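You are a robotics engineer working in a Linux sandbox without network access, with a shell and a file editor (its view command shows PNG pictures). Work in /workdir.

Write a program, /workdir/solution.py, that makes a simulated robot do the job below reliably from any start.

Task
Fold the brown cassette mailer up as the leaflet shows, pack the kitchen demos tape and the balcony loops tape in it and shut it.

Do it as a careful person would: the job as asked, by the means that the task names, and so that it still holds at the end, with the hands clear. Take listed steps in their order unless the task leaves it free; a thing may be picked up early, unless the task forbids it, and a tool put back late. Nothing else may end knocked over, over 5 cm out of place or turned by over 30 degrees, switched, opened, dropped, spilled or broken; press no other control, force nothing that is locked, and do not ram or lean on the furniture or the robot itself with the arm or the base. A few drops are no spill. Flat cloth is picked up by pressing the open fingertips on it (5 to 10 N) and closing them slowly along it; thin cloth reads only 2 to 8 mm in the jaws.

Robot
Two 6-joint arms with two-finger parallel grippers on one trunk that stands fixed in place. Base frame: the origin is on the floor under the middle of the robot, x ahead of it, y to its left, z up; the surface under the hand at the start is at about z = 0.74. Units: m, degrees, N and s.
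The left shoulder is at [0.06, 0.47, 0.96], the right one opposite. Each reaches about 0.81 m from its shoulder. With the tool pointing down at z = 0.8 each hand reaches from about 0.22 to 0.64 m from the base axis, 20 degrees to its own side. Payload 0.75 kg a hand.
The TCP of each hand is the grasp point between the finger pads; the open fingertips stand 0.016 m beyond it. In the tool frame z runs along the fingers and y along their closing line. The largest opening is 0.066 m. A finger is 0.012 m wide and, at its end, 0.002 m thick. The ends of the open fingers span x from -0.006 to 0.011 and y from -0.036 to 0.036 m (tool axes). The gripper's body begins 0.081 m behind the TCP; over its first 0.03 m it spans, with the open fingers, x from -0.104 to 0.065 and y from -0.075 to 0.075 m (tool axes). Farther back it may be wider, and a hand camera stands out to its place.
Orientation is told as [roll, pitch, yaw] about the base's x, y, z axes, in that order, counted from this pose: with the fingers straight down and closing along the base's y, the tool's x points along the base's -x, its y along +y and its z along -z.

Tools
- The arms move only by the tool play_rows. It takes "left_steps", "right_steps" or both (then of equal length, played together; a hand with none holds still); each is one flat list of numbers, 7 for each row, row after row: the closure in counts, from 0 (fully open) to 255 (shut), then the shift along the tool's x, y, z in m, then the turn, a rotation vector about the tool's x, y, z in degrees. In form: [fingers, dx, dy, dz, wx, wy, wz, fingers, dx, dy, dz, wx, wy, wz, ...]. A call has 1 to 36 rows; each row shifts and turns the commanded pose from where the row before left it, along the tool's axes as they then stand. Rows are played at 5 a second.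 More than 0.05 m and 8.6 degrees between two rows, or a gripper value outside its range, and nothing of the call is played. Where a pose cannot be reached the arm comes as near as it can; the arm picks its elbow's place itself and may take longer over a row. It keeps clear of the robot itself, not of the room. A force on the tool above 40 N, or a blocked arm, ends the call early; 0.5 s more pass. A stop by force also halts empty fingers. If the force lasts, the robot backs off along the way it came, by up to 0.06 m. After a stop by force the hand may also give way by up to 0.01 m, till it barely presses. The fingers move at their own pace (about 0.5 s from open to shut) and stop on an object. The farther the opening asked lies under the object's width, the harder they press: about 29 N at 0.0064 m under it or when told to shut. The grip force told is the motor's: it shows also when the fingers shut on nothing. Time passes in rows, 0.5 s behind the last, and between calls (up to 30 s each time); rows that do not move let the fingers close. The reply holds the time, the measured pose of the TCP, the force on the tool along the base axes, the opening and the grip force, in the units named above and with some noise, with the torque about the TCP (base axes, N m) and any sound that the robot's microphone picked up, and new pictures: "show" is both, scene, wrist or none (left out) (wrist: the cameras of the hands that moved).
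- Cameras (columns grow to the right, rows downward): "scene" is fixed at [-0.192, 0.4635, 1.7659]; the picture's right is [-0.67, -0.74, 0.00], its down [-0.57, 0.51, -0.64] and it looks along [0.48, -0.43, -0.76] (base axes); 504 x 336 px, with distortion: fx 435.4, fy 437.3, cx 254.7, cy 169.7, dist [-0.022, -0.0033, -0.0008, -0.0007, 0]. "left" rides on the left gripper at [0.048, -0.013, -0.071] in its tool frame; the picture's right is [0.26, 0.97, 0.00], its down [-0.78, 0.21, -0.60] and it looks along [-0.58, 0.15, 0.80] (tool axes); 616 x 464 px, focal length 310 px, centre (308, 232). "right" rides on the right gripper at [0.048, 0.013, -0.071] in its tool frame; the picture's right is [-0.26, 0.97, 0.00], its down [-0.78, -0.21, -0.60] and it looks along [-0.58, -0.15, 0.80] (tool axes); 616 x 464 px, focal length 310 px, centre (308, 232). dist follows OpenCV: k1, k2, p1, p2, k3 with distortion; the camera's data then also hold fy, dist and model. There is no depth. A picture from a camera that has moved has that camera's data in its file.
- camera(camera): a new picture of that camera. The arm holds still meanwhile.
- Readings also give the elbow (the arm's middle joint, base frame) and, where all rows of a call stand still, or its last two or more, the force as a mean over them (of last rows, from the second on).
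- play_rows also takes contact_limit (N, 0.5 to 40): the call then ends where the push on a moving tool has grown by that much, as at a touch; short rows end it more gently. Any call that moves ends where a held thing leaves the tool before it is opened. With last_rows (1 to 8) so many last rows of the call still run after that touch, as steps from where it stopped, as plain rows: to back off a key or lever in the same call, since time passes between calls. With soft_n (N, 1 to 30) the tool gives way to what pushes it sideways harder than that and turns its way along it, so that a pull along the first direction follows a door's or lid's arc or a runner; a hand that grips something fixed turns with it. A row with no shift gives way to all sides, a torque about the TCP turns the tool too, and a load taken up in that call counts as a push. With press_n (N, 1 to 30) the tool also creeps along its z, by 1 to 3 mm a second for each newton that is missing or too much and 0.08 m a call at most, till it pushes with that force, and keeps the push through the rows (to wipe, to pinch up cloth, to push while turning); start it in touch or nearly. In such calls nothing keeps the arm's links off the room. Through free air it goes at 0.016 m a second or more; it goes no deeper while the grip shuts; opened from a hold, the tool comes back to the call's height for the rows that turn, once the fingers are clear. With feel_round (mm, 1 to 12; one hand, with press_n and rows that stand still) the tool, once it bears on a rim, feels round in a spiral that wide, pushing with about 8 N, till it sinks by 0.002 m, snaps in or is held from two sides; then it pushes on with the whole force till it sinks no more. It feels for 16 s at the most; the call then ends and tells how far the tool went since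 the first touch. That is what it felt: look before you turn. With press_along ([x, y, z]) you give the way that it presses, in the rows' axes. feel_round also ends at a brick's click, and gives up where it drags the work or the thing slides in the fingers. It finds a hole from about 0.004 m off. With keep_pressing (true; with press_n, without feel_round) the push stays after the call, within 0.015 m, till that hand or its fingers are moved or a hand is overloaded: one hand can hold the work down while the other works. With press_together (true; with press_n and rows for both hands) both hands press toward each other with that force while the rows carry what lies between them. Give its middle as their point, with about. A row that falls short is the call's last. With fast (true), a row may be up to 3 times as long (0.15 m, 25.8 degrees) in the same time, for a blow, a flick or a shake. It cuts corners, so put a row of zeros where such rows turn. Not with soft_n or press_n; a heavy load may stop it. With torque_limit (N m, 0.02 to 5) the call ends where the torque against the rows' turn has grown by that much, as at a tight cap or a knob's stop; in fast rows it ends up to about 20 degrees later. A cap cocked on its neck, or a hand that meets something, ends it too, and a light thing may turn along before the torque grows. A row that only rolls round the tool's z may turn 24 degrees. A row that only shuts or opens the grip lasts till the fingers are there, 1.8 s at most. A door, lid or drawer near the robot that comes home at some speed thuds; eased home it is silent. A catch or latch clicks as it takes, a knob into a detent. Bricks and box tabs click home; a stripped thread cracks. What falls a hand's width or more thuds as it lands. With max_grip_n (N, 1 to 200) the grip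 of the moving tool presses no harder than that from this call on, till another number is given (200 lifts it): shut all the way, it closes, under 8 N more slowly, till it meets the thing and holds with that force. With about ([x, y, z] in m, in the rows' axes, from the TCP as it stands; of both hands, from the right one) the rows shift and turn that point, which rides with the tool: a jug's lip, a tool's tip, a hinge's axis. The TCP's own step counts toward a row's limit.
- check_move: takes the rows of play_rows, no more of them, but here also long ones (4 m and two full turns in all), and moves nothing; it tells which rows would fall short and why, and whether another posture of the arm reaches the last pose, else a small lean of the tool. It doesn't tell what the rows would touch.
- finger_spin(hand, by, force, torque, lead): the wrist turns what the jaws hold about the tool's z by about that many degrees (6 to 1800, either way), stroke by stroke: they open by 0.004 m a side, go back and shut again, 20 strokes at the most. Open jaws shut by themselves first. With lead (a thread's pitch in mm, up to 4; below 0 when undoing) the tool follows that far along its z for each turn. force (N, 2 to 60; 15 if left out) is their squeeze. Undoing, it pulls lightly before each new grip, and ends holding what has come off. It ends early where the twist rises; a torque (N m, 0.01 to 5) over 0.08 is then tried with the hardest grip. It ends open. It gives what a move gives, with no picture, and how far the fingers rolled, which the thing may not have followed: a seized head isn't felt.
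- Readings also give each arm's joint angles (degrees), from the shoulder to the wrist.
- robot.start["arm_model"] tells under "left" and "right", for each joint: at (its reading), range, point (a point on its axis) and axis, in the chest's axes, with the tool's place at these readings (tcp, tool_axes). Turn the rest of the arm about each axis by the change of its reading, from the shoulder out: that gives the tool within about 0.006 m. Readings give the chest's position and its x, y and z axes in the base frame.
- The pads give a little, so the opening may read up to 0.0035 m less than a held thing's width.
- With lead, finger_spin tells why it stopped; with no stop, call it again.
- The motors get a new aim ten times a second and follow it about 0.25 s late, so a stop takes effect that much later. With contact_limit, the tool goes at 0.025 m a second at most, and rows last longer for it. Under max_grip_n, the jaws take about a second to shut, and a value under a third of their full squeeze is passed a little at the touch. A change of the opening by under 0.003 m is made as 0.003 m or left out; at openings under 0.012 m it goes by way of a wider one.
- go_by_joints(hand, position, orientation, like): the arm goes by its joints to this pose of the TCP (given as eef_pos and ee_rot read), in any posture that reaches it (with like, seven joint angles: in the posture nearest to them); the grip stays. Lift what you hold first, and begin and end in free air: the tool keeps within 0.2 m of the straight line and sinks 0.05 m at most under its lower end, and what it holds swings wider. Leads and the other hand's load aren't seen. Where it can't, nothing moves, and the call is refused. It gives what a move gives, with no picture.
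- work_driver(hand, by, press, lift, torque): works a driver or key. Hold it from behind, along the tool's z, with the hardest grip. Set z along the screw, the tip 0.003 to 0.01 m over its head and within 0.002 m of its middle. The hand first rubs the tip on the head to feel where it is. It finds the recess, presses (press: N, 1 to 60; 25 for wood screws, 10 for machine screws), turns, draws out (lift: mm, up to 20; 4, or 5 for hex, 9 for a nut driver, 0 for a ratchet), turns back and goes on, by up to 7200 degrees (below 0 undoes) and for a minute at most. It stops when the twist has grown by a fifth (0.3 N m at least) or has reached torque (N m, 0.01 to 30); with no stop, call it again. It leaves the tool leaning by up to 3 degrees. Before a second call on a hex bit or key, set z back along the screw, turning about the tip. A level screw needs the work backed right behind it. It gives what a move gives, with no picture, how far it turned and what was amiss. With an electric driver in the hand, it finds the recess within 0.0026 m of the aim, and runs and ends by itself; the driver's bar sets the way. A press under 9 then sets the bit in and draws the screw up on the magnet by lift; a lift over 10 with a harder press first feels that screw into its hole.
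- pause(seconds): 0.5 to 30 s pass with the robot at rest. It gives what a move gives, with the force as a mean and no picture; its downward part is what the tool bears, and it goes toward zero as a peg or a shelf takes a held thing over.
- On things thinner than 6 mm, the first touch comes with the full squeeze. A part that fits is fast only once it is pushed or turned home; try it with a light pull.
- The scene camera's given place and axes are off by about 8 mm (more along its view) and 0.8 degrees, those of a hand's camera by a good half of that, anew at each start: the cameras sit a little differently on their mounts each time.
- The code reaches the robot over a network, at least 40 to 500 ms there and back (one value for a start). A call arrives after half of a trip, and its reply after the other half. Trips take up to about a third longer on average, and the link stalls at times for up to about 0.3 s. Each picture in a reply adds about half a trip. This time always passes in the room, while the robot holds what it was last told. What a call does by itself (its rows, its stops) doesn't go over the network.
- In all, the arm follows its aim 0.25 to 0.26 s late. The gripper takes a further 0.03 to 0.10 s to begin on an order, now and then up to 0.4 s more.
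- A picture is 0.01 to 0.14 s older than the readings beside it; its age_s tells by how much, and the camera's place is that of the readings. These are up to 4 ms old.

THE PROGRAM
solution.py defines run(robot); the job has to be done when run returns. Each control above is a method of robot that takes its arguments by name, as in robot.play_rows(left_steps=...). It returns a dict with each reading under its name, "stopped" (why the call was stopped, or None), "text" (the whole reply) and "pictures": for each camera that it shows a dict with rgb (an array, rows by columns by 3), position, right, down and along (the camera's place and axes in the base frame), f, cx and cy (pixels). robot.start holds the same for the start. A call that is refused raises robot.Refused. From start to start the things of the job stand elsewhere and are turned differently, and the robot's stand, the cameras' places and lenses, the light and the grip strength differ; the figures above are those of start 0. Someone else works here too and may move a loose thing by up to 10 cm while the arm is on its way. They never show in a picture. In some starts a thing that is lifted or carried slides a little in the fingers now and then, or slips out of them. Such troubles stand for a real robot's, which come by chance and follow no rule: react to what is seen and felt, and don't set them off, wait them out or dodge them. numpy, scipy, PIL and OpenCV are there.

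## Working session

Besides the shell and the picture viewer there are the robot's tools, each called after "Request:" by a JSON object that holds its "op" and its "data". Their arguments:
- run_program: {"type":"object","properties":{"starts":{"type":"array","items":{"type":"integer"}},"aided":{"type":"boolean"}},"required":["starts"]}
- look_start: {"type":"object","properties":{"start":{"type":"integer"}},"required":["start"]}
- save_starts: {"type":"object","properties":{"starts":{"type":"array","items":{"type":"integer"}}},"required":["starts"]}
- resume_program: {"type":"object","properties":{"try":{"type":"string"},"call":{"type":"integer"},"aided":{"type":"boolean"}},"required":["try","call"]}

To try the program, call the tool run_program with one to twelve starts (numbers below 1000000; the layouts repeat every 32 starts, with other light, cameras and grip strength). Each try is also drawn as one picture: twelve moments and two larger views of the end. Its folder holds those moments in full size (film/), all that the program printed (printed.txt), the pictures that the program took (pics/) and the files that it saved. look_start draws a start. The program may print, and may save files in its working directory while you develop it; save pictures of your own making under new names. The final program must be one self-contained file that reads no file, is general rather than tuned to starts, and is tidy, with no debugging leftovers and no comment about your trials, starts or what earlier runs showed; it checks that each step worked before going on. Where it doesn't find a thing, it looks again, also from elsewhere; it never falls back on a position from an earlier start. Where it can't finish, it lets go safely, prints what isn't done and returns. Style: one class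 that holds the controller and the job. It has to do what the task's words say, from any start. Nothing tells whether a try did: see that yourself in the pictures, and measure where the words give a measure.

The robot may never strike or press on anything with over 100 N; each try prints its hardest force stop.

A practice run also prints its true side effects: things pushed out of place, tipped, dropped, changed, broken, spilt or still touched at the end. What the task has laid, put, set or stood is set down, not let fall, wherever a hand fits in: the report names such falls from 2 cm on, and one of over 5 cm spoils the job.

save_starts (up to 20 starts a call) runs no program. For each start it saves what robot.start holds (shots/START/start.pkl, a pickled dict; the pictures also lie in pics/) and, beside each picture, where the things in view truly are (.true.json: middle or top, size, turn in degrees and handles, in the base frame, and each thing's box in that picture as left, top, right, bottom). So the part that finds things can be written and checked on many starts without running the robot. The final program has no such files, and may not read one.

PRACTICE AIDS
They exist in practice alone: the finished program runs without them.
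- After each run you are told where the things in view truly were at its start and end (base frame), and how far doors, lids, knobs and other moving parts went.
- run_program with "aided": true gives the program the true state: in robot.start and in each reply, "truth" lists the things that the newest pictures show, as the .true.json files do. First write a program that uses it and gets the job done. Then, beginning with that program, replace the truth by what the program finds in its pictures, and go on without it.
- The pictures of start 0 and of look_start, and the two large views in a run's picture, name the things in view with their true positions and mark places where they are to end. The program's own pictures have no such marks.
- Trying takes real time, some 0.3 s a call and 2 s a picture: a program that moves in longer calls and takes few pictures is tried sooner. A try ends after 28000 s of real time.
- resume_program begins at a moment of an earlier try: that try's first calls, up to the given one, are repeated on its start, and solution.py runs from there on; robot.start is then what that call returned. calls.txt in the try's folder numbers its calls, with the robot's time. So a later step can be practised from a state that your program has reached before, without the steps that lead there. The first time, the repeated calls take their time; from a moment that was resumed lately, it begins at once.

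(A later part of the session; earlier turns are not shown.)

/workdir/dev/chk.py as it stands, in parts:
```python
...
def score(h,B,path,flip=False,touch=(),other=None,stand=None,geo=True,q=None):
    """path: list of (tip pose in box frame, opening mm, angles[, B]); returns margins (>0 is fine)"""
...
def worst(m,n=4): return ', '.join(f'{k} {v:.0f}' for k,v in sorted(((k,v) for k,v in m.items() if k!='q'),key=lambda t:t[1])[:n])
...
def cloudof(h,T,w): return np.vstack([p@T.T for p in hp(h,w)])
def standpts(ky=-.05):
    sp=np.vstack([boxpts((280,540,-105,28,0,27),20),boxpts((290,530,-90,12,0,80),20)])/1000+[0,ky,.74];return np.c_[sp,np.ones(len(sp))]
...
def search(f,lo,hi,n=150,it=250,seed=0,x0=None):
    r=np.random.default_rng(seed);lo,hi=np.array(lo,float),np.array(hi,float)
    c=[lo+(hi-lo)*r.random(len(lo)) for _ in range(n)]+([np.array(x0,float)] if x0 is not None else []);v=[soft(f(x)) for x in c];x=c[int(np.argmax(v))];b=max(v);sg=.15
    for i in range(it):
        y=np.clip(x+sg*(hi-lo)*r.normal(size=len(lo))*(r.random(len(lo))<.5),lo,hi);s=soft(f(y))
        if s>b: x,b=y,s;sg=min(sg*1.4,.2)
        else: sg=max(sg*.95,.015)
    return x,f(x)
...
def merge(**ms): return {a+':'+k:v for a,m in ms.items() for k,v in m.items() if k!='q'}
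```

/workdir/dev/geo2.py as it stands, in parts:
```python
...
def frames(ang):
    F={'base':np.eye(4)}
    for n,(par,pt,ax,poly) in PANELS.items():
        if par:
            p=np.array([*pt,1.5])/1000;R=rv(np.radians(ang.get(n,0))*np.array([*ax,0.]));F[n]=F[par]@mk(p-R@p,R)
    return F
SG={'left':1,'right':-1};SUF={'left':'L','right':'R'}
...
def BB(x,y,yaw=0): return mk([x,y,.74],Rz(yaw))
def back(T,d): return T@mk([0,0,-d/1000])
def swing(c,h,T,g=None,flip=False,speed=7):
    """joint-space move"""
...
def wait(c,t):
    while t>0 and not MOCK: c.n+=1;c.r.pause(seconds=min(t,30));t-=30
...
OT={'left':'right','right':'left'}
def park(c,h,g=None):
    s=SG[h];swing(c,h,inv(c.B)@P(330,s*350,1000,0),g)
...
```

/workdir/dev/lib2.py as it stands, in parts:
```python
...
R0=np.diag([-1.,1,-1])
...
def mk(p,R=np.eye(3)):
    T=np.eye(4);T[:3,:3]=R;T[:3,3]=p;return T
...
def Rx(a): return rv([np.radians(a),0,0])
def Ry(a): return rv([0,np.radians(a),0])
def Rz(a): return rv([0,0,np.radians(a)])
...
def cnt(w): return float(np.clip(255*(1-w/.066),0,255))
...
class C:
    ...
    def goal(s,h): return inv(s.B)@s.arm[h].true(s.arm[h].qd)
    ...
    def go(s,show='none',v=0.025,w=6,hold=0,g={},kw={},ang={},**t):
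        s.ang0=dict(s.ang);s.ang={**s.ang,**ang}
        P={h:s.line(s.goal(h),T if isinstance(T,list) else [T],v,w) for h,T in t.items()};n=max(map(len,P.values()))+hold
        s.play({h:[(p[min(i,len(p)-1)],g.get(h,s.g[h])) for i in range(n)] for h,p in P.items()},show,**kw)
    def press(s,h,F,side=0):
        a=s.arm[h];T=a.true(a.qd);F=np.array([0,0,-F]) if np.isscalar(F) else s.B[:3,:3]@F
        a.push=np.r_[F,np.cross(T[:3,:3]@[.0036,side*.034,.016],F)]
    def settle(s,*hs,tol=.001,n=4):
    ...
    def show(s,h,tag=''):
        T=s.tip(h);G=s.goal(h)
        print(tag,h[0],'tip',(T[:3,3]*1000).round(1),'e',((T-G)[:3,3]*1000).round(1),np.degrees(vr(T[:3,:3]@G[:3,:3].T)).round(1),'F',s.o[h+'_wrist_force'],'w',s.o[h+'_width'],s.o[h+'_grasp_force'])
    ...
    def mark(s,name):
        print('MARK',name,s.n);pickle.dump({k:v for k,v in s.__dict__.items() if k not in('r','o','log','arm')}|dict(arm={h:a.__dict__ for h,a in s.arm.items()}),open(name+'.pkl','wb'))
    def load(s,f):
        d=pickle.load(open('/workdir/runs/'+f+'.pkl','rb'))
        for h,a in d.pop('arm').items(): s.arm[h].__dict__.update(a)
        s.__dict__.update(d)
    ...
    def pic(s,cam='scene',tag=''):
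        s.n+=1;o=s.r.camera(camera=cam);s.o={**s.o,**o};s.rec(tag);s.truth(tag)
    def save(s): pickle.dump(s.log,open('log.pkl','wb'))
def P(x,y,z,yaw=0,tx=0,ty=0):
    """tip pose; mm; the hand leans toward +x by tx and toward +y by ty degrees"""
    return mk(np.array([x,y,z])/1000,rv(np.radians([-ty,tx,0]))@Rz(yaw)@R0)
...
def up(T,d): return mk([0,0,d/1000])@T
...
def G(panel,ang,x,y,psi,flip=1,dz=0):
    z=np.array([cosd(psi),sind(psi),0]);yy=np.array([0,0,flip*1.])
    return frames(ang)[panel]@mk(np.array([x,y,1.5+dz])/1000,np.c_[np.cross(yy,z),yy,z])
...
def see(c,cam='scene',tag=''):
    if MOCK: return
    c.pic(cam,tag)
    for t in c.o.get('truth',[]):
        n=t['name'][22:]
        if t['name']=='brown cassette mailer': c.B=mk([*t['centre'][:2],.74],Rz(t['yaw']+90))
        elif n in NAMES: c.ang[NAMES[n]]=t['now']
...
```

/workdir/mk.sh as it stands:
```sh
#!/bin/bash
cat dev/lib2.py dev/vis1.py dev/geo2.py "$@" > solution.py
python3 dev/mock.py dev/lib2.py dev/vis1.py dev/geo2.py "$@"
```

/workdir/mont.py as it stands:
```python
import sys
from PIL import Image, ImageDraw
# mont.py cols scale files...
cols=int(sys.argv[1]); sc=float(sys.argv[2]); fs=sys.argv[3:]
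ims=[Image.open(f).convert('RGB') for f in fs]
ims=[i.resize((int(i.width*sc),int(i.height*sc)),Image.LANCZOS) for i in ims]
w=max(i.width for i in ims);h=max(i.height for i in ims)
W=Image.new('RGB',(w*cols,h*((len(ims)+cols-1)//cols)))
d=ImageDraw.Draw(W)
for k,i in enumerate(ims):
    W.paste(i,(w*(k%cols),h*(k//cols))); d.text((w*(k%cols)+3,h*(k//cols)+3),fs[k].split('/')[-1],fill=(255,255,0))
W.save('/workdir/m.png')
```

```bash
cd /workdir; cat dev/mock.py dev/chk.py dev/vis1.py dev/ts.py dev/t27.py; for f in 14 16 17 19 21 22 23; do echo "--- e$f"; cat dev/e$f.py; done; ls runs/042_start2 runs/042_start2/pics | head -60
```

```text
"""offline check: python3 dev/mock.py <experiment files> ; reach and clearance of each move"""
import sys
for f in sys.argv[1:]: exec(open(f).read())
def cloud(poly):
    p=np.array(poly,np.float32);g=np.stack(np.meshgrid(np.arange(p[:,0].min(),p[:,0].max()+1,4),np.arange(p[:,1].min(),p[:,1].max()+1,4)),-1).reshape(-1,2)
    g=[q for q in g if cv2.pointPolygonTest(p,(float(q[0]),float(q[1])),False)>=0]
    for a,b in zip(p,np.roll(p,1,0)): g+=[a+(b-a)*t for t in np.linspace(0,1,int(np.linalg.norm(b-a)/2)+2)]
    return np.c_[g,np.full(len(g),1.5),np.full(len(g),1000)]/1000
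CL={n:cloud(v[3]) for n,v in PANELS.items()}
def boxes(h):
    cy=-13 if h=='left' else 13
    return dict(rail=(-34,12,-77,77,88,113),cam=(10,59,cy-9,cy+9,82,105),motor=(-46,12,-20,20,113,150),d405=(-114,-45,-23,23,106,152),wrist=(-36,30,-30,30,150,240))
def boxpts(b,step=10):
    g=np.stack(np.meshgrid(*[np.linspace(b[2*i],b[2*i+1],int((b[2*i+1]-b[2*i])/step)+2) for i in range(3)]),-1).reshape(-1,3)
    return g[np.any([np.isclose(g[:,i],b[2*i+k]) for i in range(3) for k in(0,1)],0)]
def sdbox(p,b):
    d=np.maximum(np.array(b[::2])-p,p-np.array(b[1::2]));return np.linalg.norm(np.maximum(d,0),axis=1)+np.minimum(d.max(1),0)
def fingerpts(w):
    return np.array([(x,sg*(w/2+y),s) for s in np.arange(0,89,4.) for x in np.linspace(-4.8-min(.364*s,24),4.8+min(.2*s,13),4) for y in(0,min(2+.43*s,25)) for sg in(1,-1)])
def sdf(h,T,w,X):
    p=(X@inv(T).T)[:,:3]*[1000,1000,-1000];out={k:sdbox(p,b) for k,b in boxes(h).items()}
    s=p[:,2];y=abs(p[:,1])-w/2
    d=np.max([-s,s-88,(-p[:,0]-4.8-.364*s)/1.064,(p[:,0]-4.8-.2*s)/1.02,-p[:,0]-29,p[:,0]-18,-y,(y-2-.43*s)/1.09,y-25],0)
    out['finger']=d
    return out
def handpts(h,T,w,q,a):
    p=np.vstack([boxpts(b) for b in boxes(h).values()]+[fingerpts(w)])*[.001,.001,-.001]
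    X=np.c_[p,np.ones(len(p))]@T.T
    return X
def forearm(a,q):
    c=a.chain(q);e=(c[1]@np.r_[a.P[2],1])[:3];wr=(c[3]@np.r_[a.P[4],1])[:3];return np.array([e+(wr-e)*t for t in np.linspace(0,1,16)])
class Mock:
    Refused=RuntimeError
    def __init__(s): s.start=pickle.load(open('shots/2/start.pkl','rb'))
STAND=[None];FM=[-3.5]
def mplay(s,paths,show='none',**kw):
    n=len(next(iter(paths.values())));a0=dict(s.ang0);a1=s.ang;rep={}
    def note(k,v,i):
        if v<rep.get(k,(1e9,))[0]: rep[k]=(v,i)
    for i in range(n):
        for h,path in paths.items():
            a=s.arm[h];q=a.solve(s.B@path[i][0],a.qd)
            if q is None: print('  UNREACHABLE',h,i,n,(s.B@path[i][0])[:3,3]);continue
            note(h[0]+' joint%d'%np.minimum(q-LIM[:,0],LIM[:,1]-q).argmin(),a.margin(q)-5,i);note(h[0]+' stretch',np.degrees(q[2])-30,i);note(h[0]+' jump',25-np.degrees(abs(q-a.qd)).max(),i);a.qd=q;s.g[h]=path[i][1]
        F=frames({k:a0.get(k,0)+(a1.get(k,0)-a0.get(k,0))*(i+1)/n for k in PANELS})
        st={h:(a.true(a.qd),66*(1-s.g[h]/255)) for h,a in s.arm.items()}
        pts={h:handpts(h,*st[h],a.qd,a) for h,a in s.arm.items()};fa={h:forearm(a,a.qd) for h,a in s.arm.items()}
        for h,a in s.arm.items():
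            o='right' if h=='left' else 'left';T,w=st[h]
            obj={k:CL[k]@(s.B@F[k]).T for k in CL};obj['other']=pts[o]
            y0=s.B[1,3]-.216;sp=np.vstack([boxpts((300,500,-130,0,0,27)),boxpts((315,485,-113,-16,0,80))])/1000+[0,y0 if STAND[0] is None else STAND[0],.74];obj['stand']=np.c_[sp,np.ones(len(sp))]
            for k,X in obj.items():
                for part,d in sdf(h,T,w,X).items(): note(f'{h[0]} {part}-{k}',d.min()-(15 if k=='other' else FM[0] if part=='finger' and k!='stand' else 8),i)
                note(f'{h[0]} arm-{k}',1000*np.linalg.norm(fa[h][:,None]-X[None,::7,:3],axis=2).min()-40,i)
            if h=='right' and getattr(s,'held',None) is not None:
                for k,X in obj.items(): note('tape-'+k,sdbox((X@inv(T@s.held).T)[:,:3]*1000,(-54.5,54.5,-8.5,8.5,-35,35)).min()-(1 if k!='flap' and k[:4]!='wing' else 10),i)
            X=pts[h];note(h[0]+' plate',1000*np.maximum(X[:,0]-.172,X[:,2]-.833).min()-13,i);note(h[0]+' table',1000*(X[:-len(fingerpts(w)),2].min()-.74)-8,i);note(h[0]+' tips-table',1000*(X[-len(fingerpts(w)):,2].min()-.74)+.5,i)
    bad={k:v for k,v in rep.items() if v[0]<0};s.n+=1
    if bad: print(' line',[f.f_lineno for f in [sys._getframe(k) for k in range(2,len(__import__('inspect').stack(0))-1)]],n,'rows:',', '.join(f'{k} {v:.0f}@{i}' for k,(v,i) in bad.items()))
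    s.ang0=dict(s.ang)
def msync(s,h,T=None):
    a=s.arm[h]
    if T is not None: a.qd=a.ik(T,a.qd)
def mjoints(s,h,q):
    a=s.arm[h];q0=a.qd;s.ang0=dict(s.ang);print('  jump',h,np.degrees(q0).round(),np.degrees(q).round())
    sv=a.solve;it=iter([q0+(q-q0)*t for t in np.linspace(0,1,21)[1:]]);a.solve=lambda T,qq:next(it)
    mplay(s,{h:[(np.eye(4),s.g[h])]*20});del a.solve
C.joints=mjoints;C.play=mplay;C.sync=msync;q0=C.q;C.q=lambda s,h:s.arm[h].qd if hasattr(s.arm[h],"qd") else q0(s,h);C.show=C.truth=C.pic=C.mark=C.save=C.settle=lambda *a,**k:None;MOCK=True
run(Mock())
"""static feasibility scores for searches"""
import sys,itertools
for f in('lib2','vis1','geo2'): exec(open(f'/workdir/dev/{f}.py').read())
src=open('/workdir/dev/mock.py').read();exec(src[src.index('def cloud'):src.index('class Mock')].replace('+1,4)','+1,9)').replace('/2)+2','/5)+2'))
ARM={h:Arm(h) for h in('left','right')};_hp={}
def hp(h,w):
    k=(h,round(w))
    if k not in _hp:
        a=np.vstack([boxpts(b,16) for b in boxes(h).values()]);f=fingerpts(w)[::1]
        f=f[np.isin(f[:,2],[0,12,28,44,60,76,88])];_hp[k]=[np.c_[p*[.001,.001,-.001],np.ones(len(p))] for p in(a,f)]
    return _hp[k]
def branch(h,T,flip):
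    a=ARM[h]
    for q4 in(0,-2,2):
        q=a.solve(T,np.array([0,.5,2,q4,-1.5 if flip else 1.5,0]))
        if q is None: return None
        q[[3,5]]=(q[[3,5]]+np.pi)%(2*np.pi)-np.pi
        if (q[4]<0)==flip: return q
    q=q.copy();q[3]+=np.pi;q[4]*=-1;q[5]+=np.pi;q[[3,5]]=(q[[3,5]]+np.pi)%(2*np.pi)-np.pi;return q
def score(h,B,path,flip=False,touch=(),other=None,stand=None,geo=True,q=None):
    """path: list of (tip pose in box frame, opening mm, angles[, B]); returns margins (>0 is fine)"""
    a=ARM[h];m={}
    def note(k,v): m[k]=min(m.get(k,1e9),v)
    for i,(T,w,ang,*b) in enumerate(path):
        Bi=b[0] if b else B;T=Bi@T;q1=branch(h,T,flip) if q is None else a.solve(T,q)
        if q1 is None: return {'reach':-50-100*np.linalg.norm(T[:3,3]-.2158*T[:3,2]-a.P[1])}
        q=q1;note('joint%d'%np.minimum(q-LIM[:,0],LIM[:,1]-q).argmin(),a.margin(q)-5);note('stretch',(np.degrees(q[2])-35)/1.5);note('sing',abs(np.degrees(q[4]))-12)
        note('fold',160-np.degrees(q[2]))
        body,fg=[p@T.T for p in hp(h,w)];X=np.vstack([body,fg])
        note('plate',1000*np.maximum(X[:,0]-.172,X[:,2]-.833).min()-13);note('table',1000*(body[:,2].min()-.74)-6);note('ftable',1000*(fg[len(fg)//7:,2].min()-.74)+3)
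        if not geo: continue
        F=frames(ang);fa=forearm(a,q)
        for nm,ks in(('touch',touch),('panel',[k for k in CL if k not in touch])):
            if not ks: continue
            X=np.vstack([CL[k]@(Bi@F[k]).T for k in ks]);ids=np.concatenate([[k]*len(CL[k]) for k in ks])
            for part,d in sdf(h,T,w,X).items():
                if not(part=='finger' and nm=='touch'): note(part+'-'+ids[d.argmin()],d.min()-(2 if part=='finger' else 5))
            note('arm',1000*np.linalg.norm(fa[:,None]-X[None,::5,:3],axis=2).min()-40)
        for nm,X in(('other',other),('stand',stand)):
            if X is not None:
                note(nm,min(d.min() for d in sdf(h,T,w,X).values())-(15 if nm=='other' else 8));note('arm-'+nm,1000*np.linalg.norm(fa[:,None]-X[None,::3,:3],axis=2).min()-45)
    m['q']=q
    return m
def worst(m,n=4): return ', '.join(f'{k} {v:.0f}' for k,v in sorted(((k,v) for k,v in m.items() if k!='q'),key=lambda t:t[1])[:n])
def mn(m): return min(v for k,v in m.items() if k!='q')
def soft(m): return -4*np.log(sum(np.exp(-np.clip(v,-200,200)/4) for k,v in m.items() if k!='q'))
def cloudof(h,T,w): return np.vstack([p@T.T for p in hp(h,w)])
def standpts(ky=-.05):
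    sp=np.vstack([boxpts((280,540,-105,28,0,27),20),boxpts((290,530,-90,12,0,80),20)])/1000+[0,ky,.74];return np.c_[sp,np.ones(len(sp))]
def BB(x,y,yaw=0): return mk([x,y,.74],Rz(yaw))
def search(f,lo,hi,n=150,it=250,seed=0,x0=None):
    r=np.random.default_rng(seed);lo,hi=np.array(lo,float),np.array(hi,float)
    c=[lo+(hi-lo)*r.random(len(lo)) for _ in range(n)]+([np.array(x0,float)] if x0 is not None else []);v=[soft(f(x)) for x in c];x=c[int(np.argmax(v))];b=max(v);sg=.15
    for i in range(it):
        y=np.clip(x+sg*(hi-lo)*r.normal(size=len(lo))*(r.random(len(lo))<.5),lo,hi);s=soft(f(y))
        if s>b: x,b=y,s;sg=min(sg*1.4,.2)
        else: sg=max(sg*.95,.015)
    return x,f(x)
def room(B,ang,ky=-.05):
    F=frames(ang);X=np.vstack([CL[k]@(B@F[k]).T for k in CL])
    return {'leaflet':1000*(.575+.25*(X[:,2]-.74)-X[:,0]).min()+8,'boxplate':1000*(X[:,0].min()-.172)-5,'boxstand':1000*(X[X[:,2]<.83,1].min()-ky-.028)+5}
def merge(**ms): return {a+':'+k:v for a,m in ms.items() for k,v in m.items() if k!='q'}
from scipy.ndimage import map_coordinates, gaussian_filter
from scipy.optimize import least_squares
HALF=np.array([(-100,0),(-100.5,4),(-104,8.5),(-110,10.5),(-110,80),(-108.5,80),(-106.5,103),(-92.5,126.8),(-58.5,126.8),(-55.5,122),(-54,126),(-54,141),(-49.5,141),(-49.5,148),(-47,203),(-37,203),(-36,205),(-32,205),(-28,205),(-24,205),(-19,205),(-17,203),(17,203),(19,205),(24,205),(28,205),(32,205),(36,205),(37,203),(47,203),(49.5,148),(49.5,141),(54,141),(54,126),(55.5,122),(58.5,126.8),(92.5,126.8),(106.5,103),(108.5,80),(110,76),
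(112.5,72),(113.5,77),(115.5,84),(125.3,97.5),(139.3,109.8),(157,120),(188.3,120),(204,73),(212,72),(212,67.5),(244,67),(254,64),(260.5,56.7),(263.3,47),(263.4,0)])/1000
OUT=np.vstack([HALF,HALF[::-1]*[1,-1]])
def camT(p):
    U,_,V=np.linalg.svd(np.c_[p['right'],p['down'],p['along']]);return mk(p['position'],U@V)
def proj(p,T,X):
    c=X@T[:3,:3].T+T[:3,3];z=np.maximum(c[...,2],1e-3)
    return np.stack([p['f']*c[...,0]/z+p['cx'],p.get('fy',p['f'])*c[...,1]/z+p['cy']],-1)
def dT(x): return mk(x[3:],rv(x[:3]))
def logT(T): return np.r_[vr(T[:3,:3]),T[:3,3]]
def chroma(rgb):
    im=gaussian_filter(rgb.astype(np.float32),(.7,.7,0));return (im[...,0]-im[...,2])/(im.sum(-1)+10),im.max(-1)
def find_blank(p,C,z=.743):
    res=.004;xs=np.arange(-.1,.8,res);ys=np.arange(-.45,.65,res)
    X=np.stack([*np.meshgrid(xs,ys,indexing='ij'),np.full((len(xs),len(ys)),z)],-1)
    uv=proj(p,inv(C),X).astype(np.float32)-.5
    r,b=chroma(p['rgb']);m=(2*np.clip((r-.09)/.08,0,1)-1)*(b>60)
    M=cv2.remap(m.astype(np.float32),uv[...,0],uv[...,1],cv2.INTER_LINEAR)
    best=(-1e9,);n=75
    for yaw in range(-60,61,3):
        t=np.zeros((2*n+1,2*n+1),np.uint8)
        cv2.fillPoly(t,[np.round(((OUT@Rz(yaw)[:2,:2].T)/res+n)[:,::-1]*8).astype(np.int32)],1,shift=3)
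        ring=cv2.dilate(t,np.ones((11,11)))-t;rim=t-cv2.erode(t,np.ones((11,11)))
        S=cv2.matchTemplate(M,(.3*t+.7*rim-1.*ring).astype(np.float32),cv2.TM_CCORR);i,j=np.unravel_index(S.argmax(),S.shape)
        best=max(best,(S[i,j]/(.3*t.sum()+.7*rim.sum()+ring.sum()),xs[i+n],ys[j+n],yaw))
    return best[0],mk([best[1],best[2],.74],Rz(best[3]))
def samples(half,step=.004):
    P=[];N=[]
    for sg in(1,-1):
        h=half*[1,sg]
        for a,b in zip(h[:-1],h[1:]):
            L=np.linalg.norm(b-a)
            if L<.006: continue
            n=np.array([-(b-a)[1],(b-a)[0]])/L*sg;k=max(1,int(L/step))
            for t in (np.arange(k)+.5)/k: P.append([*(a+t*(b-a)),.003]);N.append([*n,0])
    return np.array(P),np.array(N)
BP,BN=samples(HALF)
def fit_flat(p,T,rngs=(25,14,8,4,3),P=BP,N=BN):
    im=p['rgb'].astype(float);f=gaussian_filter(im[...,0]-im[...,2],.8);br=im.max(-1);T0=T
    for r in rngs:
        c=P@T[:3,:3].T+T[:3,3]
        uv=proj(p,T,P);n=proj(p,T,P+N*1e-4)-uv;t=proj(p,T,P+np.cross([0,0,1],N)*1e-4)-uv
        nn=np.c_[-t[:,1],t[:,0]];nn/=np.linalg.norm(nn,axis=1)[:,None]+1e-12;nn*=np.sign((nn*n).sum(1))[:,None]
        s=np.arange(-r-3,r+3.1,.5);q=uv[:,None]+s[None,:,None]*nn[:,None]-.5
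        ok=(c[:,2]>.03)&(q[...,0].min(1)>1)&(q[...,0].max(1)<614)&(q[...,1].min(1)>1)&(q[...,1].max(1)<462)
        v=map_coordinates(f,[q[...,1],q[...,0]],order=1);b=map_coordinates(br,[q[...,1],q[...,0]],order=1)
        g=v[:,:-4]-v[:,4:];ss=s[2:-2];k=g[:,4:-4].argmax(1)+4;i=np.arange(len(k))
        ok&=(g[i,k]>12)&(b[i,np.minimum(k+12,len(s)-1)]>60)
        den=g[i,k-1]-2*g[i,k]+g[i,k+1];off=ss[k]+.25*np.clip((g[i,k-1]-g[i,k+1])/np.minimum(den,-1e-6),-2,2)
        tg=uv+nn*off[:,None]
        fn=lambda x:np.r_[((proj(p,dT(x)@T,P[ok])-tg[ok])*nn[ok]).sum(1),logT(dT(x)@T@inv(T0))/[.1,.1,.1,.03,.03,.03]]
        res=least_squares(fn,np.zeros(6),loss='cauchy',f_scale=max(.7,r/5),x_scale=[1,1,1,.2,.2,.2]);T=dT(res.x)@T
    return T,res.jac.T@res.jac,(abs(res.fun[:-6])<1).sum(),np.median(abs(res.fun))
import pickle,numpy as np,sys
L=pickle.load(open(f'runs/{sys.argv[1]}/log.pkl','rb'));last=None
lo,hi=(int(sys.argv[2]),int(sys.argv[3])) if len(sys.argv)>2 else (0,9999)
for l in L:
    o=l['o'];T=o.get('truth',[]);b=[t for t in T if t['name']=='brown cassette mailer']
    s=' '.join([f"{t['centre']} {t['yaw']+90:.0f} t{t['tilt']}" for t in b]+[f"{''.join(w[0] for w in t['name'].split()[3:])}={t['now']:.1f}" for t in T if 'now' in t and abs(t['now'])>1.5])
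    if s!=last and lo<=l['n']<=hi: print(l['n'],round(o['clock']),s,*([o['left_wrist_force'],o['right_wrist_force']] if len(sys.argv)>4 else []))
    last=s
exec(open('/workdir/dev/chk.py').read())
BASE=dict(front=86,back=87,fearR=90,bearR=90,fearL=88,bearL=88,outerR=90,topR=90,innerR=90)
def SIDE(h,x,z,fore,yaw): return P(x,SG[h]*80,z,yaw,-fore)
def f(p,yaw):
    bx,by,byaw,hx,hf,*par=p;B=BB(bx,by,byaw);h='left';H='right';roll=15;par=(roll,*par);TH=SIDE(H,hx,38,hf,yaw)
    Rl=rolled(H,roll);ms={}
    ms['H']=score(H,B,[(TH,30,{**BASE,'outerL':10}),(TH,10,{**BASE,'outerL':10},B@Rl)],touch=('fearR','bearR','outerR','topR','innerR'),stand=standpts(-.08))
    path=[(flapW(h,10,0,25,6,par),0,{**BASE,'outerL':10},B@Rl),(flapW(h,45,0,10,0,par),0,{**BASE,**flapang(h,45)})]+[(flapW(h,t,w,par=par),w,{**BASE,**flapang(h,t)}) for t,w in((75,0),(115,20),(138,50),(180,63),(207,60),(240,34),(270,10))]
    tc=('fearL','bearL','outerL','topL','innerL','base');ms['h']=score(h,B,path[:6],touch=tc,other=cloudof(H,B@TH,10));ms['h2']=score(h,B,path[6:],touch=tc,q=ms['h'].get('q'))
    ms['room']=room(B,BASE,-.08);return merge(**ms)
yaw=int(sys.argv[1])
for seed in(0,1):
    x,m=search(lambda p:f(p,yaw),[.33,.11,-15,-25,10,-12,35,20,12,-25,-10,-40,-4],[.36,.14,10,15,50,5,55,40,25,25,25,60,4],10,350,seed,[.345,.126,-5,-12 if yaw else -5,15 if yaw else 35,-8,42,22,13,-8,8,50,2])
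    print(yaw,x.round(3).tolist(),worst(m,7),flush=True)
--- e14
def run(robot):
    c=C(robot);c.load('014_start2/a');c.B=mk([.3238,.168,.74]);h='left'
    try:
        pinch(c,h,(76,126.8),(0,1),0,6,25,46.8,0,34,'bearL');see(c)
        pinch(c,h,(76,126.8),(0,1),0,7,25,46.8,c.ang['bearL'],60,'bearL');see(c)
        rest=c.ang['bearL'];c.mark('a')
        if rest<20: return
        E=lambda th,e,dz=0:G('bearL',dict(back=th,bearL=e),76,106,239,-1,dz)
        T=E(0,52);T[:3,3]=E(0,rest,2)[:3,3];A=T@mk([0,0,-.035])
        c.go(left=up(c.goal(h),120));c.jump(h,up(A,130),True);c.go(left=A,g={h:cnt(.028)},hold=1);c.settle(h);c.show(h);c.pic(h)
        c.go(left=T,v=.008,hold=1);c.show(h)
        c.go(left=[lerp(T,E(0,52),t) for t in(.01,.2,.5,1)],g={h:255},hold=1,ang=dict(bearL=52));c.show(h);c.pic()
        for tt in((5,20,45),(60,70,90),(110,125,138)):
            es=np.interp(tt,[0,20,45,70,90,110,138],[52,46,35,15,0,-14,-26])
            c.go(left=[E(t,e) for t,e in zip(tt,es)],w=4,ang=dict(back=tt[-1],bearL=es[-1]));c.show(h);c.pic()
        c.go(left=[E(115,-16),E(90,-8)],w=5,ang=dict(back=90,bearL=-8));c.pic()
        B1=mk([.44,.2,.74]);T=inv(c.B)@B1@E(90,-8)
        c.go(left=[up(E(90,-8),4),up(T,4),T],v=.012,hold=1);c.B=B1
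        c.go(left=c.goal(h),g={h:cnt(.02)},hold=2);c.go(left=c.goal(h)@mk([0,0,-.06]));see(c);c.go(left=up(c.goal(h),150));see(c,h)
        c.mark('b')
    finally: c.save()
--- e16
def run(robot):
    c=C(robot);c.load('029_start2/a');fromlog(c,'029_start2',54,dict(left=255));h='left'
    try:
        endwall(c,'back',BB(.405,.24,-22))
        c.go(left=up(c.goal(h),130));swing(c,h,P(-76,150,170),0)
        liftear(c,'front');c.mark('a');foldwall(c,'front');endwall(c,'front',BB(.35,.195,0));c.go(left=up(c.goal(h),100));c.mark('b')
    finally: c.save()
--- e17
def run(robot):
    c=C(robot);c.load('031_start2/b')
    try:
        c.B=BB(.346,.191,-5);c.ang=dict(front=78,back=75)
        for H in('right','left'):
            h=OT[H];park(c,h);hold(c,H);ear(c,h,'front');ear(c,h,'back');c.pic(h)
            if H=='right': unhold(c,H);see(c)
        c.mark('a')
    finally: c.save()
--- e19
def run(robot):
    c=C(robot);c.load('033_start2/h')
    try:
        flap(c,'right',BB(.338,.125,-5));unhold(c,'left');see(c);c.mark('a')
        earpress(c,'left');c.mark('b');roll(c,'right');c.go(right=back(c.goal('right'),70));c.pic('right');c.pic();c.mark('c')
    finally: c.save()
--- e21
def run(robot):
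    c=C(robot);c.load('038_start2/a');c.sync('left')
    try:
        holdside(c,'right');flap2(c,'left',BB(.36,.11,-12));c.mark('b')
        roll(c,'left',False);seat(c,'left');c.go(left=mk([-.04,.1,.05])@c.goal('left'));see(c);c.mark('c')
    finally: c.save()
--- e22
def run(robot):
    c=C(robot);c.load('041_start2/a')
    try:
        tape(c,'kitchen',3);c.mark('b');tape(c,'balcony',20);c.mark('c')
    finally: c.save()
--- e23
def run(robot):
    c=C(robot);c.load('039_start2/sL');h='left'
    try:
        T=c.goal(h)
        for N in(14,9,6):
            c.go(left=T,hold=8,kw=dict(max_grip_n=N));c.show(h);c.truth(str(N))
        c.go(left=T,g={h:cnt(.016)},hold=3);c.truth('open');c.go(left=up(T,14));c.go(left=up(T,14),g={h:255},hold=6,kw=dict(max_grip_n=11));c.show(h);c.truth('regrip')
        c.press(h,26);c.go(left=T,v=.003,hold=3);c.show(h);c.truth('slid');c.press(h,0);c.go(left=T,g={h:cnt(.02)},hold=3,kw=dict(max_grip_n=200));c.go(left=up(T,90));see(c)
        seat(c,h);park(c,h);see(c);c.mark('a')
    finally: c.save()
runs/042_start2:
b.pkl
c.pkl
calls.txt
film
film.png
log.pkl
pics
printed.txt
solution.py

runs/042_start2/pics:
338_scene.json
338_scene.png
354_right.json
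354_right.png
356_scene.json
356_scene.png
360_scene.json
360_scene.png
361_right.json
361_right.png
364_right.json
364_right.png
365_scene.json
365_scene.png
379_right.json
379_right.png
381_scene.json
381_scene.png
384_scene.json
384_scene.png
385_right.json
385_right.png
388_right.json
388_right.png
389_scene.json
389_scene.png
```

View /workdir/start0/pics/000_scene.png

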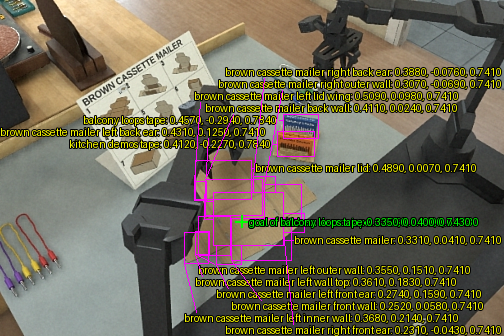

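```bash
cd /workdir; python3 mont.py 2 1 runs/042_start2/pics/389_scene.png runs/042_start2/pics/388_right.png; tail -5 runs/042_start2/calls.txt; grep MARK runs/042_start2/printed.txt; python3 dev/ts.py 042_start2 | tail -3; python3 - <<'E'
import pickle
L=pickle.load(open('/workdir/runs/042_start2/log.pkl','rb'))
for t in L[-1]['o'].get('truth',[]) or L[-2]['o']['truth']: print(t)
E
```

```text
328 986.6 s play_rows
329 988.7 s play_rows
330 988.9 s camera
331 989.2 s camera
332 991.6 s play_rows
MARK b 308
MARK c 332
329 989 [0.365, 0.116, 0.741] -8 t0 fw=89.8 riw=85.9 lwt=89.8 bw=89.4 liw=89.5 low=89.5
330 989 [0.365, 0.116, 0.741] -8 t0 rwt=93.4 fw=89.8 riw=85.9 row=89.5 lwt=89.8 bw=89.4 liw=89.5 low=89.5
332 992 [0.365, 0.116, 0.741] -8 t0 rwt=93.4 row=89.5 riw=85.9 fw=89.8 lwt=89.8 low=89.5 liw=89.5 bw=89.4
{'name': 'brown cassette mailer', 'centre': [0.365, 0.116, 0.741], 'size': [0.166, 0.105, 0.003], 'yaw': -98.0, 'tilt': 0, 'foot_top_z': [0.74, 0.743]}
{'name': 'kitchen demos tape', 'centre': [0.376, 0.113, 0.751], 'size': [0.017, 0.109, 0.07], 'yaw': -124.0, 'tilt': 90, 'foot_top_z': [0.743, 0.76]}
{'name': 'brown cassette mailer inside', 'top': [0.369, 0.116, 0.743], 'size': [0.122, 0.078], 'yaw': -98.0}
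{'name': 'balcony loops tape', 'centre': [0.38, 0.112, 0.768], 'size': [0.017, 0.109, 0.07], 'yaw': -157.0, 'tilt': 90, 'foot_top_z': [0.76, 0.777]}
{'name': 'brown cassette mailer right lid wing', 'centre': [0.405, 0.017, 0.851], 'handles': [[0.403, -0.003, 0.861]], 'moves': 'turns', 'axis': [-0.01, 0.0, -1.0], 'pivot': [0.408, 0.038, 0.849], 'now': 0.0, 'shut_open': [90.0, 0.0]}
{'name': 'brown cassette mailer right wall top', 'centre': [0.354, 0.037, 0.799], 'moves': 'turns', 'axis': [-0.99, 0.13, 0.0], 'pivot': [0.353, 0.033, 0.799], 'now': 93.4, 'shut_open': [90.0, 0.0]}
{'name': 'brown cassette mailer right outer wall', 'centre': [0.353, 0.033, 0.771], 'moves': 'turns', 'axis': [-0.99, 0.13, 0.0], 'pivot': [0.353, 0.034, 0.741], 'now': 89.5, 'shut_open': [90.0, 0.0]}
{'name': 'brown cassette mailer right inner wall', 'centre': [0.354, 0.04, 0.771], 'handles': [[0.354, 0.041, 0.75]], 'moves': 'turns', 'axis': [-0.99, 0.13, 0.0], 'pivot': [0.354, 0.04, 0.799], 'now': 85.9, 'shut_open': [90.0, 0.0]}
{'name': 'brown cassette mailer left lid wing', 'centre': [0.431, 0.201, 0.851], 'handles': [[0.433, 0.221, 0.861]], 'moves': 'turns', 'axis': [0.01, 0.0, 1.0], 'pivot': [0.428, 0.18, 0.849], 'now': 0.1, 'shut_open': [90.0, 0.0]}
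{'name': 'brown cassette mailer tuck flap', 'centre': [0.419, 0.109, 0.927], 'handles': [[0.419, 0.109, 0.944]], 'moves': 'turns', 'axis': [-0.13, -0.99, 0.0], 'pivot': [0.419, 0.109, 0.901], 'now': -0.0, 'shut_open': [90.0, 0.0]}
{'name': 'brown cassette mailer front wall', 'centre': [0.313, 0.123, 0.77], 'moves': 'turns', 'axis': [0.13, 0.99, 0.0], 'pivot': [0.313, 0.123, 0.741], 'now': 89.8, 'shut_open': [90.0, 0.0]}
{'name': 'brown cassette mailer lid', 'centre': [0.418, 0.109, 0.85], 'moves': 'turns', 'axis': [-0.13, -0.99, 0.0], 'pivot': [0.417, 0.109, 0.799], 'now': -0.2, 'shut_open': [90.0, 0.0]}
{'name': 'brown cassette mailer left wall top', 'centre': [0.375, 0.196, 0.8], 'moves': 'turns', 'axis': [0.99, -0.13, 0.0], 'pivot': [0.376, 0.199, 0.799], 'now': 89.8, 'shut_open': [90.0, 0.0]}
{'name': 'brown cassette mailer left outer wall', 'centre': [0.376, 0.199, 0.771], 'moves': 'turns', 'axis': [0.99, -0.13, 0.0], 'pivot': [0.376, 0.199, 0.741], 'now': 89.5, 'shut_open': [90.0, 0.0]}
{'name': 'brown cassette mailer left inner wall', 'centre': [0.375, 0.192, 0.771], 'handles': [[0.375, 0.191, 0.75]], 'moves': 'turns', 'axis': [0.99, -0.13, 0.0], 'pivot': [0.375, 0.192, 0.8], 'now': 89.5, 'shut_open': [90.0, 0.0]}
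{'name': 'brown cassette mailer back wall', 'centre': [0.417, 0.109, 0.771], 'moves': 'turns', 'axis': [-0.13, -0.99, 0.0], 'pivot': [0.417, 0.109, 0.741], 'now': 89.4, 'shut_open': [90.0, 0.0]}
```

View /workdir/m.png

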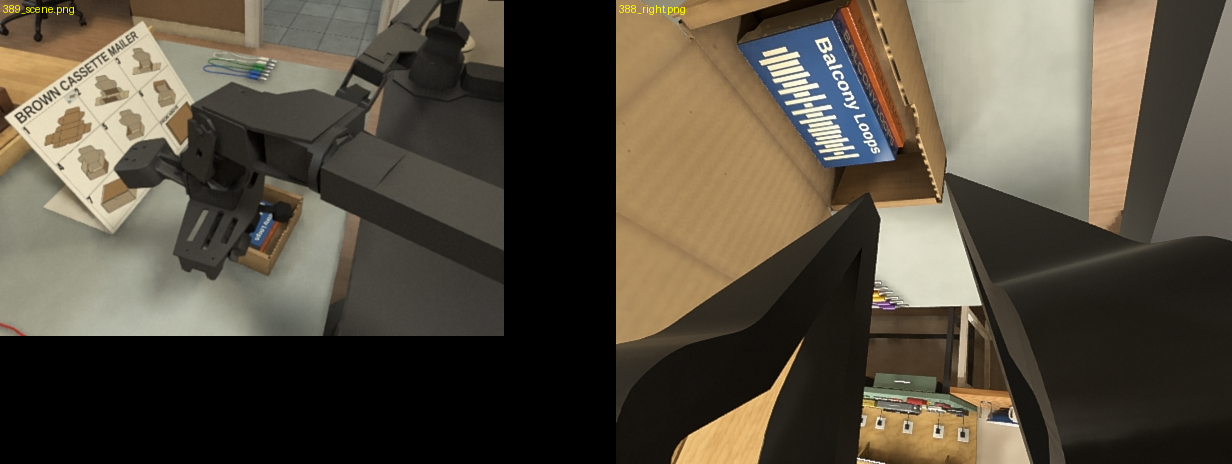

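```bash
cd /workdir; cat >> dev/geo2.py <<'E'
BOX=dict(front=90,back=90,**{k+s:90 for k in('fear','bear','outer','top','inner') for s in'LR'})
def TUCK(f,a,b,psi,fl,lid=0): return G('flap',{**BOX,'lid':lid,'flap':f},212+a,b,psi,fl)
def FRONT(h,y,lean,fl,z=40): return G('front',BOX,-51-z,SG[h]*y,-SG[h]*lean,fl*SG[h])
def WING(h,w,out,fore,yaw,u=45,v=38,gap=5,lid=0):
    s=SG[h];p=frames({**BOX,'lid':lid,'wing'+SUF[h]:w})['wing'+SUF[h]]@np.array([110.5+u,s*(72+v),-gap,1000])/1000
    return mk(p[:3],P(0,0,0,s*yaw,-fore,s*out)[:3,:3])
def VEE(lid,f,yaw=90,side=0,a=38,b=38,y=0):
    F=frames({**BOX,'lid':lid,'flap':f});A=(F['flap']@[.212+a/1000,y/1000,0,1])[:3];Bq=(F['lid']@[.212-b/1000,y/1000,0,1])[:3];d=Bq-A
    return mk((A+Bq)/2,Ry(-np.degrees(np.arctan2(d[2],d[0])))@Rx(-side)@Rz(yaw)@R0),1000*np.linalg.norm(d)
E
cat > dev/t28.py <<'E'
exec(open('/workdir/dev/chk.py').read())
B=BB(.36,.112,-10);mode=sys.argv[1];ST=standpts(-.05)
if mode=='tuck':
  for fl in(1,-1):
    for flip in(False,True):
      def f(p): return score('left',B,[(TUCK(t,*p,fl),14 if t==0 else 3,{**BOX,'flap':t}) for t in(0,30,60,90,115,135)],flip,touch=('flap',))
      x,m=search(f,[18,25,-150],[36,42,-85],12,60);print(fl,flip,x.round(),worst(m,6),np.degrees(m.get('q',0)).round(),flush=True)
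if mode=='hold':
  for H,ang in(('right',{'flap':78}),('left',{'flap':78,'wingL':75})):
    for fl in(1,-1):
      f=lambda p:merge(a=score(H,B,[(FRONT(H,*p,fl),25,{**BOX,**ang}),(back(FRONT(H,*p,fl),40),25,{**BOX,**ang}),(FRONT(H,*p,fl),3,{**BOX,**ang,'lid':10})],touch=('front',)))
      x,m=search(f,[17,0],[30,45],12,40);print(H,fl,x.round(),worst(m,6),flush=True)
if mode=='vee':
  for h in('left','right'):
    for yaw in(90,-90):
      for side in(0,15,30):
        m=score(h,B,[(*VEE(l,t,yaw,side*SG[h]),{**BOX,'lid':l,'flap':t,'wingL':90,'wingR':90}) for l,t in((35,78),(55,100),(68,110))],touch=('flap','lid','front'));print(h,yaw,side,worst(m,4))
E
(python3 dev/t28.py tuck &  (python3 dev/t28.py hold; python3 dev/t28.py vee) > /tmp/o2; wait; cat /tmp/o2)
```

```text
1 False [  36.   42. -116.] finger-wingL 4, rail-wingL 12, cam-outerL 12, joint1 15, table 15, fold 27 [  21.   50.  119.  123.  102. -122.]
1 True [  18.   27. -144.] joint3 -28, table -28, rail-topL -15, rail-outerL -14, motor-outerL 0, wrist-outerL 4 [  37.   58.  117. -198.  120. -119.]
-1 False [  18.   42. -144.] table -31, joint4 -22, d405-front -20, rail-outerL -17, rail-topL -16, motor-topL -13 [  36.   59.  118.  -20. -122. -119.]
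-1 True [  36.   42. -104.] finger-wingL 4, cam-wingL 4, joint4 6, rail-wingL 7, table 9, finger-lid 28 [  18.   47.  116.  -70.  -94. -118.]
right 1 [29. 39.] a:sing 6, a:rail-flap 7, a:d405-flap 8, a:finger-topR 9, a:motor-flap 15, a:joint1 21
right -1 [24. 32.] a:rail-lid 8, a:cam-flap 9, a:finger-topR 10, a:rail-flap 14, a:sing 14, a:joint1 20
left 1 [21.  0.] a:rail-flap -9, a:d405-flap 8, a:motor-flap 11, a:finger-flap 15, a:wrist-flap 24, a:sing 36
left -1 [30.  0.] a:rail-flap -9, a:motor-flap 11, a:finger-flap 15, a:cam-flap 17, a:d405-flap 19, a:finger-wingL 22
left 90 0 joint5 -18, sing 21, plate 24, stretch 27
left 90 15 joint5 -38, sing 1, plate 30, fold 34
left 90 30 sing 2, finger-wingL 22, rail-lid 24, joint5 27
left -90 0 plate 20, sing 22, stretch 26, joint1 29
left -90 15 sing 1, plate 23, cam-lid 29, stretch 33
left -90 30 sing 1, cam-lid 15, cam-wingL 22, fold 29
right 90 0 reach -118
right 90 15 reach -113
right 90 30 stretch 8, joint1 12, cam-lid 15, plate 21
right -90 0 reach -118
right -90 15 reach -113
right -90 30 joint5 -30, stretch 11, joint1 14, sing 20
```

```bash
cd /workdir; cat >> dev/t28.py <<'E'
if mode=='hold2':
  H,ang='left',{'flap':78,'wingL':70}
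  for fl in(1,-1):
      f=lambda p:merge(a=score(H,B,[(FRONT(H,*p,fl),25,{**BOX,**ang}),(back(FRONT(H,*p,fl),40),25,{**BOX,**ang}),(FRONT(H,*p,fl),3,{**BOX,**ang,'lid':10,'wingR':135})],touch=('front',)))
      x,m=search(f,[-26,0],[-20,50],12,30);print(H,fl,x.round(),worst(m,6),flush=True)
if mode=='wing':
  h=sys.argv[2];H=OT[h];other=cloudof(H,B@FRONT(H,*eval(sys.argv[3])),3);n='wing'+SUF[h]
  def f(p):
    def W(w,**k): return WING(h,w,*(p[:3]+(p[3:]-p[:3])*w/140),**k)
    A={**BOX,'flap':78,'wingL':70}
    return merge(a=score(h,B,[(W(w,lid=5),0,{**A,n:w,'lid':5}) for w in(0,35,70,105,140)],other=other,touch=(),stand=ST))
  for seed in(0,1):
    x,m=search(f,[20,-40,-120,20,-20,-120],[70,20,120,70,45,120],50,150,seed);print(h,x.round(),worst(m,7),flush=True)
if mode=='pinch':
  for h in('left','right'):
    f=lambda p:score(h,B,[(WING(h,w,*p,u=70,v=25,lid=l),0,{**BOX,'flap':78,'wingL':w,'wingR':w,'lid':l}) for l,w in((0,70),(0,95),(30,95),(58,93))],stand=ST)
    x,m=search(f,[25,-10,-100],[65,30,100],20,60);print(h,x.round(),worst(m,7),flush=True)
E
(python3 dev/t28.py wing left "(24,32,-1)" & (python3 dev/t28.py hold2;  python3 dev/t28.py pinch) > /tmp/o2; wait; cat /tmp/o2)
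```

```text
left [ 40. -29. -34.  70.  -1. -84.] a:finger-wingL 2, a:joint1 21, a:stretch 26, a:rail-lid 42, a:fold 48, a:other 53, a:cam-wingL 54
left [ 52. -28.  74.  70.  19.  56.] a:finger-wingL 3, a:joint1 19, a:stretch 30, a:fold 36, a:cam-flap 39, a:table 40, a:rail-outerL 45
left 1 [-22.  40.] a:rail-flap -10, a:cam-front 2, a:cam-topL 3, a:wrist-flap 6, a:d405-flap 8, a:motor-flap 11
left -1 [-23.  34.] a:rail-wingL -7, a:wrist-flap 5, a:cam-flap 9, a:motor-flap 11, a:finger-flap 15, a:d405-wingL 19
left [ 65.  19. -38.] finger-wingL 3, fold 26, joint1 34, sing 48, table 52, stretch 59, cam-wingL 66
right [32. -4. -7.] finger-wingR 2, sing 19, stand 21, joint1 29, stretch 29, cam-lid 48, cam-flap 51
```

```bash
cd /workdir; cat >> dev/t28.py <<'E'
if mode=='tuck2':
  for fl,flip in((1,False),(-1,True),(-1,False),(1,True)):
      def f(p): return score('left',B,[(TUCK(t,*p[:3],fl,p[3]*t/135),14 if t==0 else 3,{**BOX,'flap':t,'wingL':72,'wingR':72,'lid':p[3]*t/135}) for t in(0,30,60,90,115,135)],flip,touch=('flap',))
      x,m=search(f,[12,10,-165,-14],[34,45,-85,0],30,100);print(fl,flip,x.round(),worst(m,6),np.degrees(m.get('q',0)).round(),flush=True)
if mode=='hold3':
  H,ang='left',{'wingL':72}
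  for fl in(1,-1):
      f=lambda p:merge(a=score(H,B,[(FRONT(H,*p,fl),25,{**BOX,**ang}),(back(FRONT(H,*p,fl),40),25,{**BOX,**ang}),(FRONT(H,*p,fl),3,{**BOX,**ang,'lid':10,'wingR':135})],touch=('front',)))
      x,m=search(f,[-26,0],[-20,50],12,30);print(H,fl,x.round(),worst(m,6),flush=True)
E
sed -i "s/A={\*\*BOX,'flap':78,'wingL':70}/A={**BOX,'wingL':70}/" dev/t28.py
(python3 dev/t28.py tuck2 & (python3 dev/t28.py hold3; python3 dev/t28.py wing right "(-22,20,-1)") > /tmp/o2; wait; cat /tmp/o2)
```

```text
1 False [ 17.  45. -91.  -2.] finger-wingL -8, finger-lid 1, joint1 23, cam-wingL 34, rail-wingL 41, stretch 47 [  16.   42.  106.   96.   87. -102.]
-1 True [ 23.  45. -95. -13.] finger-wingL -9, joint4 13, finger-lid 13, rail-wingL 38, cam-wingL 41, stretch 47 [ 16.  44. 107. -80. -87. -93.]
-1 False [  19.   14. -165.  -14.] d405-front -10, wrist-front -9, table -8, motor-front -7, rail-front 3, cam-wingL 4 [  54.   56.  114. -155.  111.   76.]
1 True [  26.   12. -160.  -14.] wrist-outerL -10, rail-topL -10, table -9, motor-front -7, joint3 -4, sing 5 [  51.   56.  117. -163.  112. -104.]
left 1 [-21.  27.] a:rail-lid 6, a:sing 19, a:cam-front 22, a:cam-topL 23, a:finger-base 27, a:finger-wingL 28
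left -1 [-25.  20.] a:rail-lid 7, a:d405-wingL 19, a:sing 21, a:rail-wingL 23, a:finger-base 29, a:cam-wingR 31
right [  37.  -26. -110.   44.    0.   56.] a:finger-wingR 2, a:rail-flap 9, a:sing 11, a:stand 16, a:cam-flap 18, a:other 19, a:joint1 21
right [ 43. -29. -89.  62.   6. -57.] a:finger-wingR 2, a:sing 13, a:stand 14, a:joint1 21, a:other 23, a:stretch 27, a:rail-lid 39
```

```bash
cd /workdir; cat >> dev/t28.py <<'E'
if mode=='hold4':
  H=sys.argv[2];ang={'wing'+SUF[H]:70,'flap':75}
  for fl in(1,-1):
      f=lambda p:merge(a=score(H,B,[(FRONT(H,*p[:2],fl,p[2]),20,{**BOX,**ang}),(back(FRONT(H,*p[:2],fl,p[2]),35),20,{**BOX,**ang}),(FRONT(H,*p[:2],fl,p[2]),3,{**BOX,**ang,'lid':10})],touch=('front',)))
      x,m=search(f,[18,25,38],[50,70,45],25,70);print(H,fl,x.round(),worst(m,6),flush=True)
E
(python3 dev/t28.py hold4 right & (python3 dev/t28.py hold4 left) > /tmp/o2; wait; cat /tmp/o2)
```

```text
right 1 [37. 56. 45.] a:finger-topR -5, a:rail-wingR -2, a:sing 10, a:plate 18, a:joint5 21, a:joint1 23
right -1 [41. 43. 45.] a:finger-topR -3, a:rail-wingR -1, a:sing 1, a:cam-flap 15, a:plate 20, a:joint1 24
left 1 [41. 52. 45.] a:finger-topL -4, a:rail-wingL -3, a:joint5 21, a:d405-flap 21, a:fold 31, a:motor-wingL 32
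left -1 [41. 43. 45.] a:finger-topL -3, a:rail-wingL -0, a:cam-flap 15, a:sing 29, a:motor-wingL 30, a:fold 32
```

```bash
cd /workdir; cat >> dev/geo2.py <<'E'
def tuck(c,par=(28,36,-118,1)):
    h='left';W=lambda f:TUCK(f,*par);T=W(0)
    swing(c,h,up(back(T,70),20),cnt(.03));c.go(left=back(T,45),hold=1);c.settle(h);c.go(left=T,v=.012,hold=1);c.pic(h);c.go(left=T,g={h:255},hold=2);c.show(h)
    c.press(h,10);c.go(left=T,hold=1)
    for ff in((15,30,45),(60,75,90),(110,132)): c.go(left=[W(f) for f in ff],w=4,ang=dict(flap=ff[-1]),hold=1);c.show(h);c.pic()
    wait(c,30);c.go(left=[W(f) for f in(110,90,76)],w=4,ang=dict(flap=76));c.press(h,0);c.go(left=W(76),g={h:cnt(.02)},hold=2);c.go(left=[back(W(76),50),up(back(W(76),80),40)]);see(c)
def front(c,H):
    T=FRONT(H,*{'right':(24,32,-1),'left':(-22,8,-1)}[H]);A=lambda d,a:mk(T[:3,3],Ry(-a)@T[:3,:3])@mk([0,0,-d/1000])
    swing(c,H,mk([-.02,SG[H]*.03,.02])@A(60,22),cnt(.03));c.go(**{H:A(32,22)},hold=1);c.settle(H);c.go(**{H:[A(8,16),T]},v=.01,hold=1);c.go(**{H:T},g={H:255},hold=2);c.press(H,10);c.go(**{H:T},hold=1);c.show(H,'hold')
    return [A(8,16),A(32,22),mk([-.02,SG[H]*.05,.02])@A(60,22)]
def wing(c,h):
    H=OT[h];n='wing'+SUF[h];park(c,h,255);away=front(c,H);o0,o1=np.array({'left':((50,-28,60),(62,15,56)),'right':((43,-29,-89),(60,6,-57))}[h])
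    W=lambda w,gap=5:WING(h,w,*(o0+(o1-o0)*w/140),gap=gap,lid=c.ang.get('lid',0)+5*min(w/20,1));T=W(0,20)
    swing(c,h,up(back(T,60),20));c.go(**{h:[back(T,40),T]},v=.015,hold=1)
    for ww in((0,15,30,50),(70,90),(110,125,138)): c.go(**{h:[W(w) for w in ww]},v=.008,ang={n:ww[-1]},hold=1);c.show(h);c.pic()
    wait(c,30);c.go(**{h:[W(w) for w in(120,100,80,62)]},v=.008,ang={n:72});c.go(**{h:[back(W(60),40),up(back(W(60),80),40)]})
    c.press(H,0);c.go(**{H:c.goal(H)},g={H:cnt(.026)},hold=2);c.go(**{H:away},v=.015);see(c)
E
cat > dev/e24.py <<'E'
def run(robot):
    c=C(robot);c.load('042_start2/c');c.B=BB(.365,.116,-8);c.ang=dict(BOX)
    try:
        park(c,'right');tuck(c);c.mark('a');wing(c,'left');c.mark('b');wing(c,'right');c.mark('c')
    finally: c.save()
E
./mk.sh dev/e24.py
```

```text
 line [200, 203, 4] 4 rows: r plate -2@1
 line [200, 203, 4] 7 rows: r joint5 -47@5
 line [200, 203, 4] 3 rows: r joint5 -47@0
 line [200, 203, 4] 2 rows: r joint5 -47@0
 line [208, 4] 3 rows: r joint5 -47@0
 line [208, 4] 11 rows: r joint5 -40@0, r plate -3@6
 line [200, 203, 4] 7 rows: l rail-flap -5@3
 line [208, 4] 11 rows: l rail-flap -5@1
```

```bash
cd /workdir; python3 - <<'E'
s=open('dev/geo2.py').read()
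s=s.replace("A=lambda d,a:mk(T[:3,3],Ry(-a)@T[:3,:3])@mk([0,0,-d/1000])","A=lambda d,a:mk(T[:3,3],Ry(-a*(H=='left'))@T[:3,:3])@mk([0,0,-d/1000])")
s=s.replace("[A(8,16),T]","[A(10,22),A(0,14),T]").replace("return [A(8,16),A(32,22)","return [A(0,14),A(10,22),A(32,22)").replace("'right':(24,32,-1),'left':(-22,8,-1)}[H]);A","'right':(27,38,1),'left':(-22,8,-1)}[H]);A")
open('dev/geo2.py','w').write(s)
E
./mk.sh dev/e24.py
```

```text
(no output)
```

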